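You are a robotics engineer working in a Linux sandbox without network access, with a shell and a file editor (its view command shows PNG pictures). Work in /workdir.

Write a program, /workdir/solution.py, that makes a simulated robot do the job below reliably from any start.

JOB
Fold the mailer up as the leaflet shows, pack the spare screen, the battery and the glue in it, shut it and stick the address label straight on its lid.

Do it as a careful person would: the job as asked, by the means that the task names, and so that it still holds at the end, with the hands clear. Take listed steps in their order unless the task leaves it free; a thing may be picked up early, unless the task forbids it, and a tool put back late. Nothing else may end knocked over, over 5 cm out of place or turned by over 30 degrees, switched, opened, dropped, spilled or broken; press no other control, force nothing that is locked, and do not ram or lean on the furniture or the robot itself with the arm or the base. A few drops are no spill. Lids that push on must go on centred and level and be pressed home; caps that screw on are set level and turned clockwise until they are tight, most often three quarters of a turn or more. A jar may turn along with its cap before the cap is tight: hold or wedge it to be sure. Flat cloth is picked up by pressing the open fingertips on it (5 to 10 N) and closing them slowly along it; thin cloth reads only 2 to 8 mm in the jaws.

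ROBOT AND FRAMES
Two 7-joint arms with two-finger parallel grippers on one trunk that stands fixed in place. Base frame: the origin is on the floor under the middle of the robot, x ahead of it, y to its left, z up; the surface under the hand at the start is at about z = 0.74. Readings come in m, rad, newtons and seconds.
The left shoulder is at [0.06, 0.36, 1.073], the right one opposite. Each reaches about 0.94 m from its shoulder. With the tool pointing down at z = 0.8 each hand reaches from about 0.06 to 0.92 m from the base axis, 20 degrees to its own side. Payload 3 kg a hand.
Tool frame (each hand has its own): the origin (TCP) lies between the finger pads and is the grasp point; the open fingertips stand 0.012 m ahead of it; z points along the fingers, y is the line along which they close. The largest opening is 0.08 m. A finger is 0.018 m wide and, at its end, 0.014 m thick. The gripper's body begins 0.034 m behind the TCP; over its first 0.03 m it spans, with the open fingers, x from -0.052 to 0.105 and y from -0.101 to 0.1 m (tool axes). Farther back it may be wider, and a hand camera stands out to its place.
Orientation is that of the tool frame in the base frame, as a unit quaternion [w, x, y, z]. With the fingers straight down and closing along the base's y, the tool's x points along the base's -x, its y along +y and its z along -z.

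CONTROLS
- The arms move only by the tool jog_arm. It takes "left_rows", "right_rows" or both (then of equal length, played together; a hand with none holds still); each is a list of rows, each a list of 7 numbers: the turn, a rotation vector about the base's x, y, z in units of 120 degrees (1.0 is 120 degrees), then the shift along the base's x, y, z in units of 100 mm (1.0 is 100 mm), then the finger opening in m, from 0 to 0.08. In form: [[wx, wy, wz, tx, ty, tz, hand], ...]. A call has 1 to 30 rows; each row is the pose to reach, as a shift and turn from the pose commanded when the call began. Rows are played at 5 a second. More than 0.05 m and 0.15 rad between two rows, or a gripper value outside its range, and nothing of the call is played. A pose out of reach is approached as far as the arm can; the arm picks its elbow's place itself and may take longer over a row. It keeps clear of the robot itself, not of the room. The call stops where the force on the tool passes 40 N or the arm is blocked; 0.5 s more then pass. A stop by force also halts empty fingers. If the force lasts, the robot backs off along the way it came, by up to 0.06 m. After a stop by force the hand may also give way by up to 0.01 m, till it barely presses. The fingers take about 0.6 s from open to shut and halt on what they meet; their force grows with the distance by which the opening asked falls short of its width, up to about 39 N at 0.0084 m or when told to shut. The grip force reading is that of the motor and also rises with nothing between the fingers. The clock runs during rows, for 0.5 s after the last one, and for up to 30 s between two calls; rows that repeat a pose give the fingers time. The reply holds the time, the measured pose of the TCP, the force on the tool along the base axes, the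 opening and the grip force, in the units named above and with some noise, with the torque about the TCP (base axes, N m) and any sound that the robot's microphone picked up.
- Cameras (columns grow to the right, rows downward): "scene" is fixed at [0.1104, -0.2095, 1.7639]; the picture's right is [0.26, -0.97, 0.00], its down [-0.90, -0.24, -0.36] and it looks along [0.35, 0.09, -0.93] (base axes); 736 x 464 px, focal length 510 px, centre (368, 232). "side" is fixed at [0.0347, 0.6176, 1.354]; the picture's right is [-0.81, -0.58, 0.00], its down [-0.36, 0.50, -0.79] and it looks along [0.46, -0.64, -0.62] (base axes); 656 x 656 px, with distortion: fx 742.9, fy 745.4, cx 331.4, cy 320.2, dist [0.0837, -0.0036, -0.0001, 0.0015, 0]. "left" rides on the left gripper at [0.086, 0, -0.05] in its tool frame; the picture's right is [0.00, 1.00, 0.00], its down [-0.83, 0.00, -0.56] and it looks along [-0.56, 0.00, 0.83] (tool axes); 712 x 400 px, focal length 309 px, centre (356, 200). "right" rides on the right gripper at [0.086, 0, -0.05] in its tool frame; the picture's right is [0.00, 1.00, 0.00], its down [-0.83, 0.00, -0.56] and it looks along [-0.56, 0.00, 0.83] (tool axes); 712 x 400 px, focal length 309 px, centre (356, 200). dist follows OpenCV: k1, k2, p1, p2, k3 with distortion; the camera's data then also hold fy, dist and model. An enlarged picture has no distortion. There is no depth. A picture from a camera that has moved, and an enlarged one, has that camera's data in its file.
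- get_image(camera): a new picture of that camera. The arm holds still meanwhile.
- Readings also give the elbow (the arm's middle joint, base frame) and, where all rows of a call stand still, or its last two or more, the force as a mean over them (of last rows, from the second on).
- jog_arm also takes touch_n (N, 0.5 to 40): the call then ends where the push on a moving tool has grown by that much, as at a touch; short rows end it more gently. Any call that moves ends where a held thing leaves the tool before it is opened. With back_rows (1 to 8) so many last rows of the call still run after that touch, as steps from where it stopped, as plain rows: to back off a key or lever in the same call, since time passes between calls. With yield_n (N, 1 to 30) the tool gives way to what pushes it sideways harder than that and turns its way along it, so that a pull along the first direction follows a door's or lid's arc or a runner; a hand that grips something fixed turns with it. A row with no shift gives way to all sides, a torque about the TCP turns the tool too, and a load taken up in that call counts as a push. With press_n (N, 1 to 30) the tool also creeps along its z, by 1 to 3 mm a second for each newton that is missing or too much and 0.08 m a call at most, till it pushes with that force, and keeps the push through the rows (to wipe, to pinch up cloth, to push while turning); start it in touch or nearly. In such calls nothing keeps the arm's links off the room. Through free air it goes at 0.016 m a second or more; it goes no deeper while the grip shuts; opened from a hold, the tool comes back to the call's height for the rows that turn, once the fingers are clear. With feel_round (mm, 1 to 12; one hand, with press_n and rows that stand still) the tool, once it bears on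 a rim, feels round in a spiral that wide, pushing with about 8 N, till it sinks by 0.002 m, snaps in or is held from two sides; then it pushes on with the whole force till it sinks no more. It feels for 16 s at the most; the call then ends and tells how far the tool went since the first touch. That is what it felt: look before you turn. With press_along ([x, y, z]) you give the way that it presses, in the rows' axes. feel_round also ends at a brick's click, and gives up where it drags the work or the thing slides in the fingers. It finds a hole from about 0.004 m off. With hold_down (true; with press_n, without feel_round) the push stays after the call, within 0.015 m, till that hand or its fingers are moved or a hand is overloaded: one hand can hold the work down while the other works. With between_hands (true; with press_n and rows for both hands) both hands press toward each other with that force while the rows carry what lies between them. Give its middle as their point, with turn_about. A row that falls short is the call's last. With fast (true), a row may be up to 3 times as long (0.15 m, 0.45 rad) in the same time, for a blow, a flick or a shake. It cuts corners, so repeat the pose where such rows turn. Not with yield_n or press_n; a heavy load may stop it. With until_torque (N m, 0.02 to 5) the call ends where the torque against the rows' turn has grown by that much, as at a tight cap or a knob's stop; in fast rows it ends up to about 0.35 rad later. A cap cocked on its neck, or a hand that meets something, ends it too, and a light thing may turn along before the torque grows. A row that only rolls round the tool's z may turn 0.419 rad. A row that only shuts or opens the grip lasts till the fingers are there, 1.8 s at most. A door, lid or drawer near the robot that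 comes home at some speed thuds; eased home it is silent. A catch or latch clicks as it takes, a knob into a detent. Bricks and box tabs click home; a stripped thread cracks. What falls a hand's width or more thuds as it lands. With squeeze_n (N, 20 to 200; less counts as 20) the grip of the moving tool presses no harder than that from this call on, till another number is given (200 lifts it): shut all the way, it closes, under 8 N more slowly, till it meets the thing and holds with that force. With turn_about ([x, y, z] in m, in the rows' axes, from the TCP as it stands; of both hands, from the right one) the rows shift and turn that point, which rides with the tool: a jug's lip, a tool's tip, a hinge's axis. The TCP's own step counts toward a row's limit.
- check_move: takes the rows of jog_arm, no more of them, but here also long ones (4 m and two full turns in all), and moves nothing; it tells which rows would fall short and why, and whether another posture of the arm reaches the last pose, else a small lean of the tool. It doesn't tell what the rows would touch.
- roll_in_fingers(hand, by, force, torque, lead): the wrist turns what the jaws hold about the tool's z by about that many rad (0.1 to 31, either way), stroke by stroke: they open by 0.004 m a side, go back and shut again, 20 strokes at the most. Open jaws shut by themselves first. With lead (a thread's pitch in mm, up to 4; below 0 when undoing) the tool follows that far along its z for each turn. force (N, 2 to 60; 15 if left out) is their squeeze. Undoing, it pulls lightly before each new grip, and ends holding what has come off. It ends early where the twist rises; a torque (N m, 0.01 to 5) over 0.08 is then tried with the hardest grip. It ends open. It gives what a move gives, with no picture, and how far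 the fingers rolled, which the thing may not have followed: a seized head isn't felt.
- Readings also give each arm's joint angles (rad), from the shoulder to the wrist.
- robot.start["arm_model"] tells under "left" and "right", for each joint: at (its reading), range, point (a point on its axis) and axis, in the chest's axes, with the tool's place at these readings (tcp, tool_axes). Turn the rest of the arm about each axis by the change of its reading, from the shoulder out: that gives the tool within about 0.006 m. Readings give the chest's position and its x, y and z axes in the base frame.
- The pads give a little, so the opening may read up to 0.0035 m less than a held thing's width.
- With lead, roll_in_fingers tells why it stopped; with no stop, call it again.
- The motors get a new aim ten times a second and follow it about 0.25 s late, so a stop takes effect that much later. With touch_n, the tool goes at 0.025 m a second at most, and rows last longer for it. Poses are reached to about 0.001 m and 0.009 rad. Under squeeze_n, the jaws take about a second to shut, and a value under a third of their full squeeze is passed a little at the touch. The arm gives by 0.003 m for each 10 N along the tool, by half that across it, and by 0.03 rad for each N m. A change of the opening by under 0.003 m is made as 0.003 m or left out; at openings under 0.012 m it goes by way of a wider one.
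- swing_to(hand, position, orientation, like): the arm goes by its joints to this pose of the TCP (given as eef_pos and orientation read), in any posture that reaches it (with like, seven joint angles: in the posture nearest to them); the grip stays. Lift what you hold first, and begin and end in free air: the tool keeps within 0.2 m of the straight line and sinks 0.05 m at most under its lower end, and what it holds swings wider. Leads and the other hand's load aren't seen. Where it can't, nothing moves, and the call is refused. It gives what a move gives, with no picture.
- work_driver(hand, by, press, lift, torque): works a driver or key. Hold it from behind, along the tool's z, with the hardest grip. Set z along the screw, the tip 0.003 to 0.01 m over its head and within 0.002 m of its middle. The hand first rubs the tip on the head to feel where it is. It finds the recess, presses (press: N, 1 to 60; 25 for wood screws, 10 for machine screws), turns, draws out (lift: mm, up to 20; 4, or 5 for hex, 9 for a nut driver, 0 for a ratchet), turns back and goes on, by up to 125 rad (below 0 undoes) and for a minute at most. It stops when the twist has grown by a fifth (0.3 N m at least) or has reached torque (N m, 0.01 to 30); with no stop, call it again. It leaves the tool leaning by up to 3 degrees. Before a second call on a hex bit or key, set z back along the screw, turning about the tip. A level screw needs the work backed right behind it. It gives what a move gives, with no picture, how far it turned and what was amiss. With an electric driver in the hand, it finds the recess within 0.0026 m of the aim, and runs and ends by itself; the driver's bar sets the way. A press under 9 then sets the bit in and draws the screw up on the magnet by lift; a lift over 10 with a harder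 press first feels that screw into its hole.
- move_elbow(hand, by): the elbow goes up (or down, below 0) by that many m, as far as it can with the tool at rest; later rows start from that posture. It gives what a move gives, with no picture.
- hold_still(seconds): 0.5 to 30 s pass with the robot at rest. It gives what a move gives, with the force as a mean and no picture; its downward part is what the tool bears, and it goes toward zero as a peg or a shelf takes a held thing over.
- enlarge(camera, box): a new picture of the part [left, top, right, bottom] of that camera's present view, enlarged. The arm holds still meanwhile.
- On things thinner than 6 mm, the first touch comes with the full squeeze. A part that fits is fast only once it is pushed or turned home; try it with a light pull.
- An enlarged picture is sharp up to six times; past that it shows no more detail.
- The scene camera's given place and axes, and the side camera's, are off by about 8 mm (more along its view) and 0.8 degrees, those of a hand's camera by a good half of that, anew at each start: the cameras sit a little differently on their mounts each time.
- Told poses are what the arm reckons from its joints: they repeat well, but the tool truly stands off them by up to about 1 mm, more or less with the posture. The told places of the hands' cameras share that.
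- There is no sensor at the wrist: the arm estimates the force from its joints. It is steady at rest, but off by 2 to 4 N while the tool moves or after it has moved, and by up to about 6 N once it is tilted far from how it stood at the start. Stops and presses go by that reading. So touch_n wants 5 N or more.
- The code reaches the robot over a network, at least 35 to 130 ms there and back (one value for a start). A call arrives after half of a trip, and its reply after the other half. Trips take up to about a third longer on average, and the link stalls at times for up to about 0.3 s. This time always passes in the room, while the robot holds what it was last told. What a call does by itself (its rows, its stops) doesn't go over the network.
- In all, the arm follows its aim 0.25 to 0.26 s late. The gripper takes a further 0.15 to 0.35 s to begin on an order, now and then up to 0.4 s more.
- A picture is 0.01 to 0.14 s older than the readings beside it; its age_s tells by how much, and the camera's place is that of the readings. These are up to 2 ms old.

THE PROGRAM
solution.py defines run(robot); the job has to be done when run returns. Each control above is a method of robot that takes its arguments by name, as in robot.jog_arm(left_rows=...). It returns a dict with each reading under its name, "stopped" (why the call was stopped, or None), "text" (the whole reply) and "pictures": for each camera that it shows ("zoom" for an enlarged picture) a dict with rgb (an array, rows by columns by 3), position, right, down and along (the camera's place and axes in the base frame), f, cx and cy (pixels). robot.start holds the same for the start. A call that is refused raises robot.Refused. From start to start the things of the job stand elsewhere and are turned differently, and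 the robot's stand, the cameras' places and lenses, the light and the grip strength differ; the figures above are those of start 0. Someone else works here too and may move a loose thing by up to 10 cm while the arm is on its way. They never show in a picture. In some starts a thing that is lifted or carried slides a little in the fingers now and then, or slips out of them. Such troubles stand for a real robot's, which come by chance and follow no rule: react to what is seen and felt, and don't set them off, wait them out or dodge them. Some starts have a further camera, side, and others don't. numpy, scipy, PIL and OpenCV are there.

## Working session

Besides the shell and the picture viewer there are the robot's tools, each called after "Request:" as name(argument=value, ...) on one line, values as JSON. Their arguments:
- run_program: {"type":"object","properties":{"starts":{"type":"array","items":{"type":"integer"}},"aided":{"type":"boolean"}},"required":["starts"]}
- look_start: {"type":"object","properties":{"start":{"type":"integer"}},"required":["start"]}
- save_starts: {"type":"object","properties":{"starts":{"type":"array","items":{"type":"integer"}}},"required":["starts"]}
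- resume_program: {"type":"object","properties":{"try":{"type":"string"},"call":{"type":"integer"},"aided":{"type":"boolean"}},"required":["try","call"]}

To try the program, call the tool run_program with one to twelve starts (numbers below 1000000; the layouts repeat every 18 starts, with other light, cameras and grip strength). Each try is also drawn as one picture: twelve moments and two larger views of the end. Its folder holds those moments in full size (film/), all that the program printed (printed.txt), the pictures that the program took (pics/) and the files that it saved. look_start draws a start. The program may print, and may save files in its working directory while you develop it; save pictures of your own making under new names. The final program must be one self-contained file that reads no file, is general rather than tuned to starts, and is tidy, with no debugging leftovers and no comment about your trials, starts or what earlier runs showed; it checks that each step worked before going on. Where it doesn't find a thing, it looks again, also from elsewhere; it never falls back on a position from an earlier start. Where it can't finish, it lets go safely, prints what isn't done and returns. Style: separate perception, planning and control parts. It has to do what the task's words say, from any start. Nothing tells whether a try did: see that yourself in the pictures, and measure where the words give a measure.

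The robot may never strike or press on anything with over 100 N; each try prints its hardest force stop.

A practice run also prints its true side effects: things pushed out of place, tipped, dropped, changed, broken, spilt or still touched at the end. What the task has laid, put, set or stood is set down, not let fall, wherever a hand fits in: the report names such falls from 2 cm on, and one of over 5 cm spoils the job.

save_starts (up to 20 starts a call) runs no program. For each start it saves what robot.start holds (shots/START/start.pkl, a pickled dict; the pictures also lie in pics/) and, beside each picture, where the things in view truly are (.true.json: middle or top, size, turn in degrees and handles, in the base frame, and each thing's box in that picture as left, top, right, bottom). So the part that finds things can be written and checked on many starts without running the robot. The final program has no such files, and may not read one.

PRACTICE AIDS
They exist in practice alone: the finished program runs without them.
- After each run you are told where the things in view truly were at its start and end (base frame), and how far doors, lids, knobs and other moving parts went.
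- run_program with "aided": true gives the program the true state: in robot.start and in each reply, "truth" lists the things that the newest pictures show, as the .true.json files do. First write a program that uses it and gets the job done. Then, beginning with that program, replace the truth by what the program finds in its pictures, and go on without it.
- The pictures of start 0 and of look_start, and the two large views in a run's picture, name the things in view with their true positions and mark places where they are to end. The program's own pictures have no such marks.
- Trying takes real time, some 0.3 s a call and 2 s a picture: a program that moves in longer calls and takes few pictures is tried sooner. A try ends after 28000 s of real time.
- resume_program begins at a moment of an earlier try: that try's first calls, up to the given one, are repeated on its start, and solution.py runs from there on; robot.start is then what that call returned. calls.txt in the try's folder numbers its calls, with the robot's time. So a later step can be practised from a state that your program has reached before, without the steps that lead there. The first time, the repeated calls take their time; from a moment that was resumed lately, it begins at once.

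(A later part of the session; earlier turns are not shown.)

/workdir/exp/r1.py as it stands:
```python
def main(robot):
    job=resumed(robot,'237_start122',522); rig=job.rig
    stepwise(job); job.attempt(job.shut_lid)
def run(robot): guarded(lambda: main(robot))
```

```bash
cd /workdir; ls; wc -l src/*.py; cat mk.sh res.sh last.sh; ls runs 2>/dev/null | tail -5; ls | head -50
```

```text
__pycache__
brief.sh
cls.py
col.py
dev
exp
geo.py
last.sh
lay
ld.py
lds.py
mk.sh
mont.py
off.py
pics
rect.py
res.sh
res2.sh
runs
shots
solution.py
src
start0
survey.py
t1.py
t2.py
tab.py
top.py
  121 src/a_geometry.py
  118 src/b_model.py
  363 src/c_perception.py
  166 src/d1_layout.py
  295 src/d2_poses.py
  125 src/e_rig.py
  726 src/f_job.py
 1914 total
#!/bin/bash
cd /workdir; cat src/*.py "$@" > solution.py; python3 -m py_compile solution.py
#!/bin/bash
# res.sh folder n 'python statements'
cd /workdir; cat > exp/r1.py <<EOT
def main(robot):
    job=resumed(robot,'$1',$2); rig=job.rig
    ${3:-go_on(job,"crease the front")}
def run(robot): guarded(lambda: main(robot))
EOT
./mk.sh exp/dbg.py $4 exp/r1.py
#!/bin/bash
N=$(ls -d /workdir/runs/* | tail -1 | sed 's/_start.*//')
for R in ${N}_start*; do echo $R; cat $R/log.txt 2>/dev/null | sed "s/\. / /g; s/\.\]/]/g; s/  */ /g"; tail -${1:-8} $R/printed.txt; tail -1 $R/calls.txt | cut -c1-80; done
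237_start124
237_start125
237_start126
237_start127
238_start122
__pycache__
brief.sh
cls.py
col.py
dev
exp
geo.py
last.sh
lay
ld.py
lds.py
mk.sh
mont.py
off.py
pics
rect.py
res.sh
res2.sh
runs
shots
solution.py
src
start0
survey.py
t1.py
t2.py
tab.py
top.py
```

```bash
cd /workdir; cat src/f_job.py
```

```text
# ======================================================================================================
# Control: the job
# ======================================================================================================

CREASE_TIME = 15
HOVER = 150
TRIES = 6

# place is where the mailer has to be for the step; done judges by the last look; needs are steps that every try rests on.
Step = namedtuple('Step', 'name place done action needs', defaults=[()])


class Job:
    def __init__(self, robot):
        self.rig = Rig(robot)
        self.cameras = {hand: Camera() for hand in HANDS}
        self.mailer = self.label = self.table = self.crosswise = self.square = None
        self.items, self.views, self.unsure, self.busy = {}, [], [], []
        self.lid_home = self.label_pressed = False

    # ---- Looking

    def view(self, hand):
        return View(self.rig.picture(hand), self.cameras[hand], self.rig.measured(hand))

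    def travel(self, **poses):
        """Brings the hands straight up, then to the poses."""
        rig = self.rig
        rig.move(**{hand: [rig.aim[hand].moved(EZ * max(0, min(pose.tip[2], 260) - rig.aim[hand].tip[2])), pose]
                    for hand, pose in poses.items()})

    def go_home(self, *hands):
        """The arms' postures drift as they work, so every step begins from the same one."""
        rig = self.rig
        with contextlib.suppress(Trouble):
            self.travel(**{hand: rig.aim[hand].moved(EZ * max(0, 280 - rig.aim[hand].tip[2])).opened(80) for hand in hands})
        astray = [hand for hand in hands if not rig.swing(hand, home_pose(hand), HOME_POSTURE)]
        for hand in astray[::-1] + astray:
            rig.push(hand, home_pose(hand))
            rig.swing(hand, home_pose(hand), HOME_POSTURE)

    def look_from(self, poses):
        self.travel(**poses)
        return [self.view(hand) for hand in poses]

    def look(self):
        """Finds the mailer again, with the angles of the creases that have been worked since the last look."""
        self.go_home(*HANDS)
        for shift in ((0, 0, 0), (-50, 0, 60), (50, 0, 60)):
            self.views = []
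            for ahead in (-110, 110):
                poses = {hand: look_pose(hand, self.mailer, ahead * SIGN[hand]).moved(vec(*shift)) for hand in HANDS}
                self.views += self.look_from(poses)
            mailer = (track(self.mailer, self.views, self.unsure)
                      or track(self.mailer, self.views, surprises(self.mailer) + self.unsure))
            if mailer is not None:
                self.mailer, self.unsure = mailer, []
                self.travel(**{hand: home_pose(hand) for hand in HANDS})
                return
        raise Trouble('the mailer is not to be seen')

    def expect(self, name, angle, low, high):
        """Notes how a crease should stand after the step at hand, and the span in which it is to be looked for."""
        self.expect_one_of([{name: angle}] + [{name: other} for other in range(low, high + 1, 5)])

    def expect_one_of(self, options):
        self.mailer = self.mailer.but(options[0])
        self.unsure.append(options)

    def survey(self):
        """Finds everything, and learns from the blank how the cameras sit on the hands."""
        views = []
        for shift in (0, 80, -60):
            views += self.look_from({hand: survey_pose(hand, shift) for hand in HANDS})
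            blank = find_blank(views)
            if blank is None:
                continue
            views += self.look_from({hand: look_pose(hand, blank) for hand in HANDS})
            self.mailer, share = refine(blank, views, dict(x=20, y=20, yaw=5), cameras=list(self.cameras.values()))
            left_views = [view for view in views if view.camera is self.cameras['left']]
            self.items = {name: find_item(name, left_views) for name in ITEM_SIZES}
            self.label = find_label(views)
            if share > 0.6 and None not in (self.label, *self.items.values()):
                self.table = Table(views, [self.mailer, *self.items.values()], Thing(FEEDER, self.label))
                self.crosswise, self.square = work_places(self.table)
                return
        raise Trouble('not all of the things are to be seen')

    # ---- Making room

    def make_room(self):
        """Sets aside the items that lie where the blank or the hands will go."""
        self.busy = [self.crosswise, self.square]
        for start, place in ((self.mailer, self.crosswise), (self.mailer.but(self.crosswise), self.square)):
            shape = start if place is self.crosswise else Thing(area((-230, 230, -70, 110)), start)
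            self.busy += map(shape.at, plan_route(shape, place, self.table))
        chart = self.table.distance_from(self.busy)
        for _ in range(8):
            in_the_way = [name for name, item in self.items.items() if self.table.read(chart, item.outline()) < 12]
            if not in_the_way:
                return
            self.attempt(self.set_aside, max(in_the_way, key=lambda name: (bool(self.grasp(name, [0])), self.items[name]['y'])))
            self.find_items()
        raise Trouble('the items could not be moved out of the way')

    def set_aside(self, name):
        place = plan_parking(self.items[name], STOWAGE[name].offset, self.others(name), self.busy, self.table)
        with self.holding(name, ANY_OFFSET) as grasp:
            self.set_down(name, place, plan_grasp(place, [grasp.offset], self.others(name), self.table, [grasp.pitch]) or grasp)

    # ---- Handling the items

    def others(self, name):
        return [item for other, item in self.items.items() if other != name]

    def grasp(self, name, offsets):
        return plan_grasp(self.items[name], offsets, self.others(name), self.table)

    def update(self, name, seen):
        """Notes where an item is seen. Returns how far it has moved."""
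        item = self.items[name]
        self.items[name] = seen.but({'yaw': item['yaw'] + wrap(seen['yaw'] - item['yaw'], 180)})
        return offset_from(self.items[name], item)

    def find_items(self):
        """Finds the items again, near where they were. Only when three views have not shown that, anywhere."""
        self.go_home(*HANDS)
        missing, views = set(self.items), []
        for shift in (0, 80, -60):
            views += self.look_from({'left': survey_pose('left', shift)})
            for name in sorted(missing):
                seen = find_item(name, views, self.table, self.items[name])
                if seen is None and len(views) == 3:
                    seen = find_item(name, views, self.table)
                if seen is not None:
                    self.update(name, seen)
                    missing.remove(name)
            if not missing:
                return
        raise Trouble(f'the {missing.pop()} is not to be seen')

    def lies_within(self, name, distance):
        """Looks from where the hand is whether an item still lies about where it did."""
        seen = find_item(name, [self.view('left')], self.table, self.items[name], least=0.4)
        return seen is not None and self.update(name, seen) < distance

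    def holds(self, name):
        return -6 < self.rig.measured('left').opening - ITEM_SIZES[name][1] < 3

    def drag_clear(self, name, offset):
        rig = self.rig
        press, shift = plan_drag(self.items[name], offset, self.others(name), self.mailer, self.table)
        rig.go('left', press.moved(HOVER * EZ))
        if rig.feel('left', press.moved(8 * EZ)) < 3:
            rig.push('left', press, press, press.moved(shift), step=3)
            self.items[name] = self.items[name].moved(rig.aim['left'].tip - press.tip)
            rig.go('left', rig.aim['left'].moved(20 * EZ))

    def close_on(self, name, grasp):
        """Comes down on an item in stages, looking at each, for someone may move it meanwhile. Returns whether it is held."""
        rig, opening = self.rig, min(80, ITEM_SIZES[name][1] + 24)
        for lift, distance in ((HOVER, 30), (70, 15)):
            if rig.push('left', grasp.pose(self.items[name], lift, 80)) > 3 or not self.lies_within(name, distance):
                return False
        if rig.feel('left', *[grasp.pose(self.items[name], lift, opening) for lift in (22, 0)]) > 3:
            return False
        rig.set_jaws('left', 0, squeeze_n=20)
        if not self.holds(name):
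            rig.set_jaws('left', opening)
            return False
        return True

    def take(self, name, offsets):
        """Takes hold of an item, after drawing it out from where the hand does not fit. Returns the grasp."""
        for least_room in (-10, -10, -10, 10, 10, -10):
            grasp = self.grasp(name, offsets)
            self.go_home('left')
            if grasp is None or hand_room(self.table, grasp.pose(self.items[name], 0, 0)) < least_room:
                self.drag_clear(name, offsets[0])
            elif self.close_on(name, grasp):
                return grasp
            self.find_items()
        raise Trouble(f'the {name} could not be picked up')

    @contextlib.contextmanager
    def holding(self, name, offsets):
        """Picks an item up. If something goes wrong while it is still in the hand, it is put back."""
        grasp = self.take(name, offsets)
        place = self.items[name]
        try:
            self.carry(name, grasp.pose(place, 28, 0))
            yield grasp
        except Trouble:
            if self.holds(name) and self.rig.aim['left'].opening < ITEM_SIZES[name][1]:
                height = max(115, self.rig.aim['left'].tip[2])
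                self.carry(name, *[pose.moved(EZ * (height - pose.tip[2])).opened(0)
                                   for pose in (self.rig.aim['left'], grasp.pose(place, 0, 0))])
                self.set_down(name, place, grasp)
            raise

    def carry(self, name, *poses):
        try:
            self.rig.go('left', *poses, carrying=True)
            if not self.holds(name):
                raise Trouble(f'the {name} has slipped')
        finally:
            self.items[name] = self.items[name].but(dict(zip('xy', self.rig.aim['left'].tip)))

    def set_down(self, name, place, grasp):
        self.carry(name, grasp.pose(place, 28, 0))
        self.rig.feel('left', grasp.pose(place, 0.5, 0), carrying=True)
        self.items[name] = place
        self.let_go(ITEM_SIZES[name][1] + 12)
        self.rig.go('left', grasp.pose(place, HOVER, 80))

    def let_go(self, opening):
        self.rig.set_jaws('left', opening)
        self.rig.wait(0.5)
        self.rig.go('left', self.rig.aim['left'].moved(30 * EZ))

    # ---- Moving the mailer

    def bring_to(self, place):
        """Leaves the mailer where it is if that is near enough; else brings it well within that."""
        slack = 25 if all(map(self.locked, HANDS)) else np.clip(self.table.room(place.outline()), 12, 25)
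        stuck = False
        for tolerance in [slack] + [12] * 6 + [25] * 5:
            before = self.mailer
            if offset_from(before, place) < tolerance:
                return
            self.attempt(self.carry_by_tuck if before['back'] > 50 else partial(self.carry_by_corners, shove=stuck), place)
            self.look()
            stuck = not stuck and offset_from(self.mailer, before) < 3
        raise Trouble('the mailer could not be brought to its place')

    def carry_by_corners(self, place, shove):
        plan = None if shove else plan_corner_grip(plan_route(self.mailer, place, self.table), self.table)
        grip, route = plan or plan_shove(self.mailer, place, self.table)

        def move(frame, *levels, **options):
            self.rig.move(**{hand: [kept_from_shoulder(hand, corner_pose(frame, *grip[hand], *level), 311) for level in levels]
                             for hand in grip}, **options)

        move(route[0], (120, 8))
        move(route[0], (12, 8), touch_n=12)
        move(route[0], (4, 7), (1.8, 5), (1.8, 0.7), step=3)
        for frame in route[1:]:
            move(frame, (1.8, 0.7), step=16, touch_n=14)
            self.mailer = self.mailer.at(frame)
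        move(route[-1], (2, 4), (20, 6), (100, 6))

    def carry_by_tuck(self, place):
        rig, hand = self.rig, 'left' if self.mailer['y'] > 220 else 'right'
        route = plan_route(self.mailer, place, self.table)
        plans = [Side(self.mailer.at(frame), hand) for frame in route]
        rig.go(OTHER[hand], home_pose(OTHER[hand]).moved(-150 * OUTWARD[hand]))
        rig.go(hand, plans[0].tuck_grip(60, 80), plans[0].tuck_grip(60))
        rig.go(hand, plans[0].tuck_grip(0), squeeze_n=200)
        rig.go(hand, *[plan.tuck_grip(0) for plan in plans], step=16)
        self.mailer = self.mailer.at(route[-1])
        rig.go(hand, plans[-1].tuck_grip(60))
        rig.go(hand, plans[-1].tuck_grip(60, 80))

    # ---- Front and back walls

    def crease_front(self):
        """Lifts the front wall off the table by friction, pushing on its edge against the other hand."""
        rig, plan = self.rig, EndWalls(self.mailer)
        rig.move(left=[plan.back_stop(276, 130), plan.back_stop(276, 5)],
                 right=[plan.front(-125, 130, 20), plan.front(-123, 8)])
        rig.move(left=[plan.back_stop(275, 0.3), plan.back_stop(265, 0.3)], right=[plan.front(-120, 0)], step=2)
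        rig.go('right', plan.front(-101, -0.3), step=3)
        self.expect('front', 15, 0, 60)
        rig.go('right', *[plan.front_lift(angle, 12 - angle / 14) for angle in range(4, 49, 4)])
        rig.go('right', *[plan.front_lift(*at) for at in ((45, 2), (33, -3), (20, -6))], plan.front(-125, 20, 10), step=20)
        rig.move(left=[plan.back_stop(275, 40)], right=[plan.front(-128, 60, 10)])

    def crease_tuck(self):
        rig, plan = self.rig, EndWalls(self.mailer)
        rig.move(left=[plan.back(285, 130, 15), plan.back(278, 8)],
                 right=[plan.front_stop(-125, 130), plan.front_stop(-119, 6)])
        rig.go('right', plan.front_stop(-111, 4), step=3)
        rig.go('left', plan.back(274, 0.5), plan.back(264, 0), plan.back(251, -2), step=3)
        self.expect('tuck', 15, 0, 60)
        self.expect('front', self.mailer['front'], 0, 60)
        rig.go('left', *[plan.tuck_lift(angle, 16.5 - angle / 9) for angle in range(4, 49, 4)])
        rig.go('left', *[plan.tuck_lift(*at) for at in ((45, 2), (33, -3), (20, -6))], plan.back(280, 20, 10), step=20)
        rig.move(left=[plan.back(280, 60, 10)], right=[plan.front_stop(-125, 40)])

    def press_wall_down(self, hand, wall, pose_at):
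        """Card springs back by two fifths, so a wall that is to stand upright is pressed nearly flat."""
        self.expect(wall, 90, 0, 90)
        self.expect_one_of([{f'{side} {wall} ear': -angle for side in HANDS} for angle in (20, 40, 0)])
        for angle, seconds in ((148, 3), (155, CREASE_TIME)):
            self.rig.go(hand, pose_at(angle), step=2)
            self.rig.wait(seconds)

    def fold_back(self):
        """Swings the back wall over with the lid as the lever, then slides down the lid to press on the wall."""
< truncated lines 302-438 >
...f, hand):
        """Rolls the lining down. Then by turns presses on the rim and pinches the lining to the wall, till its tab clicks in."""
        rig, plan = self.rig, Side(self.mailer, hand)
        way, clicks = [plan.claw(*at) for at in (plan.WALL_UP[-1], *plan.LINING_DOWN)] + [plan.pinch(40, 24)], rig.clicks
        rig.go(hand, *way, step=8)
        rig.push(hand, plan.pinch(31, 6), plan.pinch(28, 6), step=8)
        if rig.measured(hand).opening < 7:
            raise Trouble(f'the {hand} wall has not come up')
        rig.push(hand, plan.pinch(28, 9))
        for opening in (9, 8, 7.5) * 3:
            self.press_rim(hand, opening)
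            if rig.clicks > clicks:
                break
            rig.push(hand, plan.pinch(25, 4))
        self.press_rim(hand, 11)
        rig.push(hand, plan.pinch(25, 24))
        rig.go(hand, *way[::-1], step=8)

    def locked(self, hand):
        return min(self.mailer[f'{hand} {panel}'] for panel in ('wall', 'rim', 'lining')) > 78

    def lock_sides(self):
        """One hand after the other rolls its lining down, while the other hand backs the mailer up."""
        rig = self.rig
        plans = {hand: Side(self.mailer, hand) for hand in HANDS}
        loose = [hand for hand in ('right', 'left') if not self.locked(hand)]
        for hand in set(HANDS) - set(loose):
            rig.go(hand, *[plans[hand].claw(*at) for at in (*Side.BACKING_OFF[::-1], Side.BACKING)])
        self.raise_sides(loose)
        self.expect('front', 90, 75, 90)
        self.expect_back_wall()
        try:
            for hand in loose:
                rig.go(OTHER[hand], plans[OTHER[hand]].claw(*Side.BACKING), step=12)
                self.press_lining_home(hand)
        finally:
            self.both(lambda plan: [plan.claw(*at) for at in (plan.BACKING, *plan.BACKING_OFF)], step=16)

    # ---- Lid

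    def hold_wall(self, hand):
        """Straddles a side wall and rests the palm on its rim."""
        plan = Side(self.mailer, hand)
        self.rig.go(hand, plan.shift(plan.pinch(200, 24), 60, -20, 0), plan.pinch(110, 24), plan.pinch(30, 24))
        self.rig.go(hand, plan.pinch(16.5, 18), plan.pinch(16.5, 9), step=4)

    def release_wall(self, hand):
        plan = Side(self.mailer, hand)
        self.rig.go(hand, plan.pinch(16.5, 24), plan.pinch(30, 24), plan.pinch(120, 24))

    def fold_tuck(self):
        """Bends the lid back out of the way, and the tuck flap forward against it."""
        rig, plan = self.rig, Side(self.mailer, 'left')
        lid, tuck = self.mailer['lid'], self.mailer['tuck']

        def grip(angle, opening, lift=0):
            return plan.tuck_grip(opening, lift, 38, back=90, lid=angle, tuck=max(tuck, -angle))

        self.hold_wall('right')
        rig.go('left', grip(lid, 60, 70), grip(lid, 60))
        rig.go('left', grip(lid, 0), squeeze_n=200)
        self.expect_one_of([{'lid': -angle, 'tuck': max(angle - 3, tuck)} for angle in (64, *range(0, 81, 5))])
        rig.go('left', *[grip(angle, 0) for angle in np.linspace(lid, -105, 25)])
        rig.wait(CREASE_TIME)
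        rig.go('left', *[grip(angle, 0) for angle in range(-100, -64, 5)])
        rig.go('left', grip(-65, 60))
        rig.go('left', grip(-65, 60, 70))
        self.release_wall('right')

    def fold_wing(self, hand):
        rig, plan = self.rig, Side(self.mailer, hand)
        self.hold_wall(OTHER[hand])
        under = plan.wing_push(-15)
        rig.go(hand, plan.shift(under, 50, -10, 100), plan.shift(under, 40, 0, 0), under)
        self.expect(hand + ' wing', 90, 0, 110)
        self.expect('lid', self.mailer['lid'], -70, 0)
        rig.go(hand, *map(plan.wing_push, np.linspace(0, 150, 20)))
        rig.wait(CREASE_TIME)
        rig.go(hand, *map(plan.wing_push, range(140, 59, -10)), plan.shift(plan.wing_push(60), 60, 0, 60))
        self.release_wall(OTHER[hand])

    def swing_lid_over(self, start, tuck):
        """Keeps the tuck flap turned in on the way, till it is down behind the front wall."""
        rig, frame = self.rig, self.mailer.frame
        behind = lid_swing(frame, start, tuck, 20)
        rig.go('left', frame.shift(behind, -150, 0, 80), frame.shift(behind, 0, 0, 50), behind)
        lids, tucks = (-63, -45, -20, 0, 25, 45, 53, 60), (61, 80, 90, 95, 105, 115, 118, 115)
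        rig.go('left', *[lid_swing(frame, lid, np.interp(lid, lids, tucks)) for lid in np.linspace(start, 60, 36)[1:]], step=12)
        rig.go('left', *[over_box(frame, -5, y, z, 50) for y, z in ((-15, 85), (-18, 76), (-20, 70), (-20, 67))], step=6)
        rig.wait(CREASE_TIME)
        rig.go('left', over_box(frame, -5, -22, 80, 50), over_box(frame, -5, -22, 125, 50), step=10)

    def shut_lid(self):
        rig, frame, right = self.rig, self.mailer.frame, Side(self.mailer, 'right')
        rig.go('right', right.rim_hold(-70), right.rim_hold(-10))
        rig.go('right', right.rim_hold(6), step=3)
        before = self.mailer
        self.expect_one_of([{'lid': lid, 'tuck': 178 - lid if lid > 62 else 70} for lid in (*range(90, 62, -4), *range(-60, 61, 10))])
        if before['lid'] < 62:
            self.swing_lid_over(min(before['lid'], 50), before['tuck'])
        rig.go('left', over_box(frame, -5, -26, 125, 0))
        rig.go('left', over_box(frame, -5, -26, 95, 0), over_box(frame, -5, -26, 70, 0), step=5)
        rig.go('left', over_box(frame, -5, -26, 62.5, 0), step=2)
        self.lid_home = rig.measured('left').tip[2] < LID_TOP + 3
        rig.wait(CREASE_TIME)
        rig.move(left=[over_box(frame, -5, -26, 120, 0)], right=[right.rim_hold(-70)])

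    # ---- Packing

    def pack(self, name):
        frame, offset = self.mailer.frame, STOWAGE[name].offset
        self.items = {other: item for other, item in self.items.items() if STOWAGE[other].floor >= STOWAGE[name].floor}
        self.find_items()
        with self.holding(name, [offset]):
            self.carry(name, over_box(frame, -260, 0, 50, 0), over_box(frame, -230, 0, 115, 0),
                       over_box(frame, -offset, 0, 115, 0), stow_pose(frame, name, 0, 45))
            if self.rig.feel('left', stow_pose(frame, name, 0), carrying=True) > 16:
                raise Trouble(f'the {name} does not go into the mailer')
            self.let_go(ITEM_SIZES[name][1] + 3)
        self.rig.go('left', over_box(frame, -offset, 0, 135, 80), over_box(frame, -220, 0, 135, 80))

    def packed(self, name):
        inside = Thing(block(*ITEM_SIZES[name]), dict(z=STOWAGE[name].floor)).at(self.mailer.frame)
        return filling(inside, self.views, ITEM_COLOURS[name]) > 0.3

    # ---- Label

    def locate_label(self):
        for shift in (0, 80, -60):
            views = self.look_from({hand: survey_pose(hand, shift) for hand in HANDS})
            label = find_label(views)
            if label is not None:
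                over = WORLD.pose(label.frame.origin + 90 * OUTWARD['right'] + 230 * EZ, EZ, OUTWARD['right'], 80)
                self.label = find_label(views + self.look_from({'right': over})) or label
                return
        raise Trouble('the label is not to be seen on its feeder')

    def lean_over(self, pose):
        """Swings the right hand by way of its home to high over a pose in which it points away from the robot."""
        above = kept_from_shoulder('right', pose.moved((240 - pose.tip[2]) * EZ), 335)
        self.rig.swing('right', home_pose('right'), HOME_POSTURE)
        self.rig.swing('right', above, leaning_posture(pose))
        self.rig.go('right', above)

    def peel_label(self):
        """Bends the free end up, pinches it and peels the label off its feeder. Returns the hand's swivel."""
        self.locate_label()
        self.go_home(*HANDS)
        rig, feeder = self.rig, self.label.frame
        swivel = plan_swivel(feeder, self.mailer.frame)
        pinch, peel = ([label_grip(feeder, swivel, *at) for at in way] for way in (LABEL_PINCH, LABEL_PEEL))
        self.lean_over(pinch[0])
        rig.go('right', pinch[0].moved(-35 * pinch[0].axes[:, 2]), pinch[0])
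        for pose in pinch[1:]:
            rig.go('right', pose, pose, squeeze_n=200)
        rig.go('right', *peel, step=5)
        rig.push('right', kept_from_shoulder('right', peel[-1].moved(90 * EZ), 335))
        return swivel

    def watch_lid(self):
        """The label may drag the mailer along, so the left hand keeps an eye on both."""
        views = [self.view('left')]
        self.mailer = refine(self.mailer, views, dict(x=15, y=15, yaw=4), reaches=(14, 8, 4, 3))[0]
        return views

    def lay_label(self, swivel):
        """Lays the label's far end on the lid, and again if it lies askew. Returns the frame that was right for that."""
        rig, frame, landing = self.rig, self.mailer.frame, self.mailer.frame
        self.lean_over(label_grip(frame, swivel, *LABEL_LAYING[-1]))
        rig.go('left', Side(self.mailer, 'left').label_watch())
        for last in (False, False, False, True):
            self.watch_lid()
            frame = corrected(frame, self.mailer.frame, landing)
            way = [label_grip(frame, swivel, *at) for at in LABEL_LAYING]
            rig.push('right', kept_from_shoulder('right', way[0], 320))
            rig.push('right', *way[1:], step=4)
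            views = self.watch_lid()
            end = find_laid_label(LABEL_END, self.mailer.frame, LID_TOP + 1, views)
            if end is None:
                raise Trouble('the label is not in the hand')
            if last or offset_from(end, self.mailer) < 4:
                return frame
            rig.push('right', *way[-2:0:-1], step=6)
            landing = end.frame

    def stick_label(self):
        """The left hand presses the label's far end on while the right one lets go."""
        swivel = self.peel_label()
        frame = self.lay_label(swivel)
        rig, left = self.rig, Side(self.mailer, 'left')
        rig.go('left', left.shift(left.label_pin(130), 60, 50, 0), left.shift(left.label_pin(90), 0, 15, 0), left.label_pin(76))
        rig.push('left', left.label_pin(62), step=3)
        rig.go('right', *[label_grip(frame, swivel, -22.5, 93, 8)] * 3)
        rig.go('right', label_grip(frame, swivel, -50, 93, 8), step=3)
        rig.go('right', frame.shift(label_grip(frame, swivel, -50, 110, 8), 130, 0, 0))
        rig.go('left', left.label_pin(76), left.shift(left.label_pin(110), 0, 10, 0))

    def press_label(self):
        rig, left = self.rig, Side(self.mailer, 'left')
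        for y in (28, 0, -28):
            rig.go('left', left.label_press(0, y, 100))
            for x in (15, -15):
                rig.push('left', *[left.label_press(x, y, z) for z in (78, 68, 65, 62.5, 62.5, 62.5, 68, 78)])
        self.label_pressed = True

    def labelled(self):
        label = find_laid_label(LABEL, self.mailer.frame, LID_TOP, self.views)
        if label is not None and offset_from(label, self.mailer) > 12:
            raise Trouble('the label has stuck askew')
        return label is not None

    # ---- The whole

    def withdraw(self):
        """Lets go, and draws the hands back along their fingers and up."""
        for hand in HANDS:
            with contextlib.suppress(Trouble):
                here = self.rig.aim[hand]
                here = here.opened(min(80, here.opening + 16))
                back = here.moved(-45 * here.axes[:, 2])
                self.rig.go(hand, here, here, back, back.moved(max(0, 160 - back.tip[2]) * EZ), step=15)

    def attempt(self, action, *details):
        try:
            action(*details)
        except Trouble as trouble:
            print('Drawing back, as', trouble)
            self.withdraw()

    def folded(self, least, *names):
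        return lambda: all(self.mailer[name] > least for name in names)

    def steps(self):
        """The job, in the order of the leaflet."""
        crosswise, square = self.crosswise, self.square
        steps = [Step('crease the front wall', crosswise, self.folded(9, 'front'), self.crease_front),
                 Step('crease the tuck flap', crosswise, self.folded(9, 'tuck'), self.crease_tuck),
                 Step('stand the back wall up', crosswise, self.folded(75, 'back'), self.fold_back),
                 Step('stand the front wall up', crosswise, self.folded(75, 'front'), self.fold_front)]
        for hand, (wall, fold) in itertools.product(HANDS, (('back', self.fold_back_ear), ('front', self.fold_front_ear))):
            ear = f'{hand} {wall} ear'
            steps.append(Step(f'turn the {ear} in', square, self.folded(60, ear), partial(fold, hand)))
        readying = [Step('set the front wall upright', square, self.folded(86, 'front'), self.straighten_front),
                    Step('set the back wall upright', square, self.back_upright, self.straighten_back),
                    Step('crease the inner walls', square, self.linings_clear, self.crease_linings)]
        tuck = Step('fold the tuck flap', square, lambda: self.mailer['tuck'] > 45 and self.mailer['lid'] < -52, self.fold_tuck)
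        steps += [Step('lock the side walls', square, lambda: all(map(self.locked, HANDS)), self.lock_sides, readying), tuck]
        steps += [Step(f'fold the {hand} wing', square, self.folded(75, hand + ' wing'), partial(self.fold_wing, hand), [tuck])
                  for hand in HANDS]
        steps += [Step(f'pack the {name}', square, partial(self.packed, name), partial(self.pack, name), [tuck])
                  for name in STOWAGE]
        return steps + [Step('shut the lid', square, lambda: self.lid_home and self.mailer['lid'] > 82, self.shut_lid),
                        Step('put the label on the lid', None, self.labelled, self.stick_label),
                        Step('press the label on', None, lambda: self.label_pressed, self.press_label)]

    def achieve(self, step):
        """Repeats a step till a look shows that it has worked."""
        for _ in range(TRIES):
            if step.done():
                return
            for need in step.needs:
                self.achieve(need)
            if step.place is not None:
                self.bring_to(step.place)
            self.attempt(step.action)
            self.look()
        if not step.done():
            raise Trouble(f'{TRIES} tries to {step.name} have failed')

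    def run(self):
        """Returns the names of the steps that are not done."""
        pending = None
        try:
            self.survey()
            pending = self.steps()
            self.make_room()
            self.look()
            while pending:
                self.achieve(pending[0])
                pending.pop(0)
        except Trouble as trouble:
            print('Giving up, as', trouble)
            self.withdraw()
        return ['the whole job'] if pending is None else [step.name for step in pending]


def run(robot):
    undone = Job(robot).run()
    print('Not done: ' + ', '.join(undone) if undone else 'The mailer is folded, packed, shut and labelled.')
```

```bash
cd /workdir; sed -n 300,440p src/f_job.py
```

```text
    def fold_back(self):
        """Swings the back wall over with the lid as the lever, then slides down the lid to press on the wall."""
        rig, plan = self.rig, EndWalls(self.mailer)
        start = self.mailer['back'] - 2
        outside = plan.frame.shift(plan.back_fold(start), 0, 15, 0)
        rig.move(left=[outside.moved(100 * EZ), outside.moved(12 * EZ)], right=[plan.hold(150), plan.hold(8)])
        rig.move(left=[outside], right=[plan.hold(-5)], step=3)
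        self.expect('lid', 3, -10, 20)
        rig.go('left', *map(plan.back_fold, np.linspace(start, 118, 22)))
        rig.go('left', *[plan.back_press(128, radius) for radius in (150, 100, 55)], step=15)
        self.press_wall_down('left', 'back', plan.back_press)
        rig.go('left', *[plan.back_press(*at) for at in ((145,), (120,), (118, 100), (116, 150))],
               *map(plan.back_fold, (110, 95, 80)), step=20)
        rig.move(left=[plan.frame.shift(plan.back_fold(80), 0, 60, 40)], right=[plan.hold(60)])

    def fold_front(self):
        rig, plan = self.rig, EndWalls(self.mailer)
        start = min(self.mailer['front'], 85) - 3
        outside = plan.frame.shift(plan.front_fold(start), 0, -12, 0)
        rig.move(left=[plan.hold(260), plan.hold(8)], right=[outside.moved(100 * EZ), outside.moved(12 * EZ)])
        rig.move(left=[plan.hold(-5)], right=[outside], step=3)
        rig.go('right', *map(plan.front_fold, np.linspace(start, 135, 22)))
        self.press_wall_down('right', 'front', plan.front_fold)
        rig.go('right', *map(plan.front_fold, range(155, 70, -10)))
        rig.move(left=[plan.hold(60)], right=[rig.aim['right'].moved(60 * EZ)])

    # ---- Ears

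    def hold_down(self, hand):
        plan = Side(self.mailer, hand)
        self.rig.go(hand, plan.hold_flat(110), plan.hold_flat(8))
        self.rig.go(hand, plan.hold_flat(-4), step=3)

    def fold_front_ear(self, hand):
        rig, plan = self.rig, Side(self.mailer, hand)
        self.hold_down(OTHER[hand])
        ear = self.mailer[hand + ' front ear']
        start = np.clip(ear - 20, -55, 0) if ear > -55 else ear - 25
        ready = plan.front_ear(start)
        rig.go(hand, plan.shift(ready, 0, -20, 90), plan.shift(ready, 0, -19, 20), ready)
        self.expect(hand + ' front ear', 87, -90, 95)
        self.expect('front', 80, 70, 90)
        rig.go(hand, *map(plan.front_ear, np.linspace(start, 152, 20)), step=12)
        rig.wait(CREASE_TIME)
        rig.go(hand, *map(plan.front_ear, range(135, 59, -15)), plan.shift(plan.front_ear(60), 40, 0, 40), step=20)

    def fold_back_ear(self, hand):
        """The wing leaves little room, so the ear is first bent half way and then swept in from the front."""
        rig, plan = self.rig, Side(self.mailer, hand)
        self.hold_down(OTHER[hand])
        start = min(self.mailer[hand + ' back ear'], 10) - 10
        behind = plan.back_ear(start)
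        rig.go(hand, plan.shift(behind, 70, 0, 130), plan.shift(behind, 55, 0, 45), plan.shift(behind, 30, 3, 3), behind)
        self.expect(hand + ' back ear', 86, -40, 95)
        self.expect(hand + ' front ear', -29, -90, 95)
        self.expect('back', 80, 70, 90)
        rig.go(hand, *map(plan.back_ear, np.linspace(start, 64, 12)), step=12)
        rig.wait(12)
        sweep = [plan.back_ear_sweep(*point) for point in plan.BACK_EAR_SWEEP]
        rig.go(hand, *map(plan.back_ear, (50, 35, 20)), plan.shift(plan.back_ear(20), 40, 0, 20), step=20)
        rig.go(hand, plan.back_ear_sweep(175, 45, 45), sweep[0])
        rig.go(hand, *sweep[1:], step=12)
        rig.wait(CREASE_TIME)
        rig.go(hand, *sweep[-2:1:-1], plan.back_ear_sweep(150, 20, 60), plan.back_ear_sweep(190, 10, 120), step=20)

    def straighten_front(self):
        """A crease has some play, and folding the ears leaves the wall at the low end of it."""
        rig, plan = self.rig, EndWalls(self.mailer)
        outside = plan.front_fold(self.mailer['front'] - 15)
        self.hold_down('left')
        rig.go('right', outside.moved(100 * EZ), outside)
        self.expect('front', 89, 70, 95)
        rig.go('right', plan.front_fold(85), plan.front_fold(95), plan.front_fold(95), plan.front_fold(85), outside, step=4)

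    def straighten_back(self):
        """Nudges the tuck flap with the pad of one finger or the other."""
        rig, plan, start = self.rig, Side(self.mailer, 'left'), self.mailer['back']
        self.hold_down('right')
        rig.go('left', plan.tuck_grip(40, 70, 38), plan.tuck_grip(40, 0, 38))
        self.expect_back_wall()
        there = plan.tuck_grip(40, 0, 38, back=89)
        rig.go('left', plan.shift(there, 0, -18.5 * np.sign(89 - start), 0), step=3)
        rig.wait(1)
        rig.go('left', there, plan.tuck_grip(40, 70, 38, back=89), step=12)

    def expect_back_wall(self):
        self.expect_one_of([{'back': back, 'lid': lid} for back in (89, *range(55, 96, 5)) for lid in (3, -4, 10)])

    def back_upright(self):
        """Leaning out, it would bring its ears in the way of the rims; leaning in, the wings in the way of the linings."""
        return self.mailer['back'] > 86 and self.mailer.frame.local(self.mailer.spot('lid', 0, 138, CARD))[1] > 44.5

    # ---- Side walls

    def both(self, poses, **options):
        """Moves both hands alike, each on its own side."""
        self.rig.move(**{hand: poses(Side(self.mailer, hand)) for hand in HANDS}, **options)

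    def crease_linings(self):
        """Lifts both linings off the table by friction, between the two hands."""
        self.both(lambda plan: [plan.at_end(240, 120), plan.at_end(238, 8)])
        self.both(lambda plan: [plan.at_end(232, 1.5), plan.at_end(226, 0.6), plan.lining_lift(0, 4)], step=2)
        for hand in HANDS:
            self.expect(hand + ' lining', 27, 0, 50)
            self.expect(hand + ' wall', 0, 0, 15)
        for stage in range(0, 60, 10):
            self.both(lambda plan: [plan.lining_lift(angle, 4 + angle / 30) for angle in range(stage + 2, stage + 11, 2)])
        self.rig.wait(5)
        self.both(lambda plan: [plan.lining_lift(45, 2), plan.lining_lift(35, -1), plan.lining_lift(20, -5),
                                plan.at_end(245, 30, 10, 22)], step=20)

    def linings_clear(self):
        """Whether a finger can get under the end of either lining."""
        return all(self.mailer.spot(hand + ' lining', 222 * SIGN[hand], 0, 0)[2] > 20 or self.locked(hand) for hand in HANDS)

    def raise_sides(self, hands):
        """Gets under the linings, curls them over and stands the walls up."""
        plans = {hand: Side(self.mailer, hand) for hand in hands}
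        approach, lift = {}, {}
        for hand, plan in plans.items():
            flat = self.mailer[hand + ' wall'] < 25
            way = plan.SCOOP_FROM_TABLE if flat else ((190, 75, 42, 0),)
            above = [(236, 130, 4, 0), (236, 45, 4, 0)] if flat else [(205, 130, 25, 0)]
            approach[hand] = [plan.scoop(*at) for at in (*above, way[0])]
            lift[hand] = [plan.scoop(*at) for at in way + plan.SCOOP_OVER] + [plan.claw(*at) for at in plan.WALL_UP]
        self.rig.move(**approach)
        for hand in hands:
            self.expect_one_of([side_angles(hand, *angles) for angles in SIDE_STATES])
        self.rig.move(**lift, step=12)

    def press_rim(self, hand, opening):
        """Follows the rim down with about 25 N, while the jaws guide the lining without clamping it."""
        rig, plan = self.rig, Side(self.mailer, hand)
        rig.push(hand, plan.pinch(25, opening))
        for _ in range(3):
            rig.push(hand, plan.pinch(max(12, rig.measured(hand).tip[2] - 10), opening), step=2.5)
        rig.push(hand, plan.pinch(25, opening))

    def press_lining_home(self, hand):
        """Rolls the lining down. Then by turns presses on the rim and pinches the lining to the wall, till its tab clicks in."""
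        rig, plan = self.rig, Side(self.mailer, hand)
```

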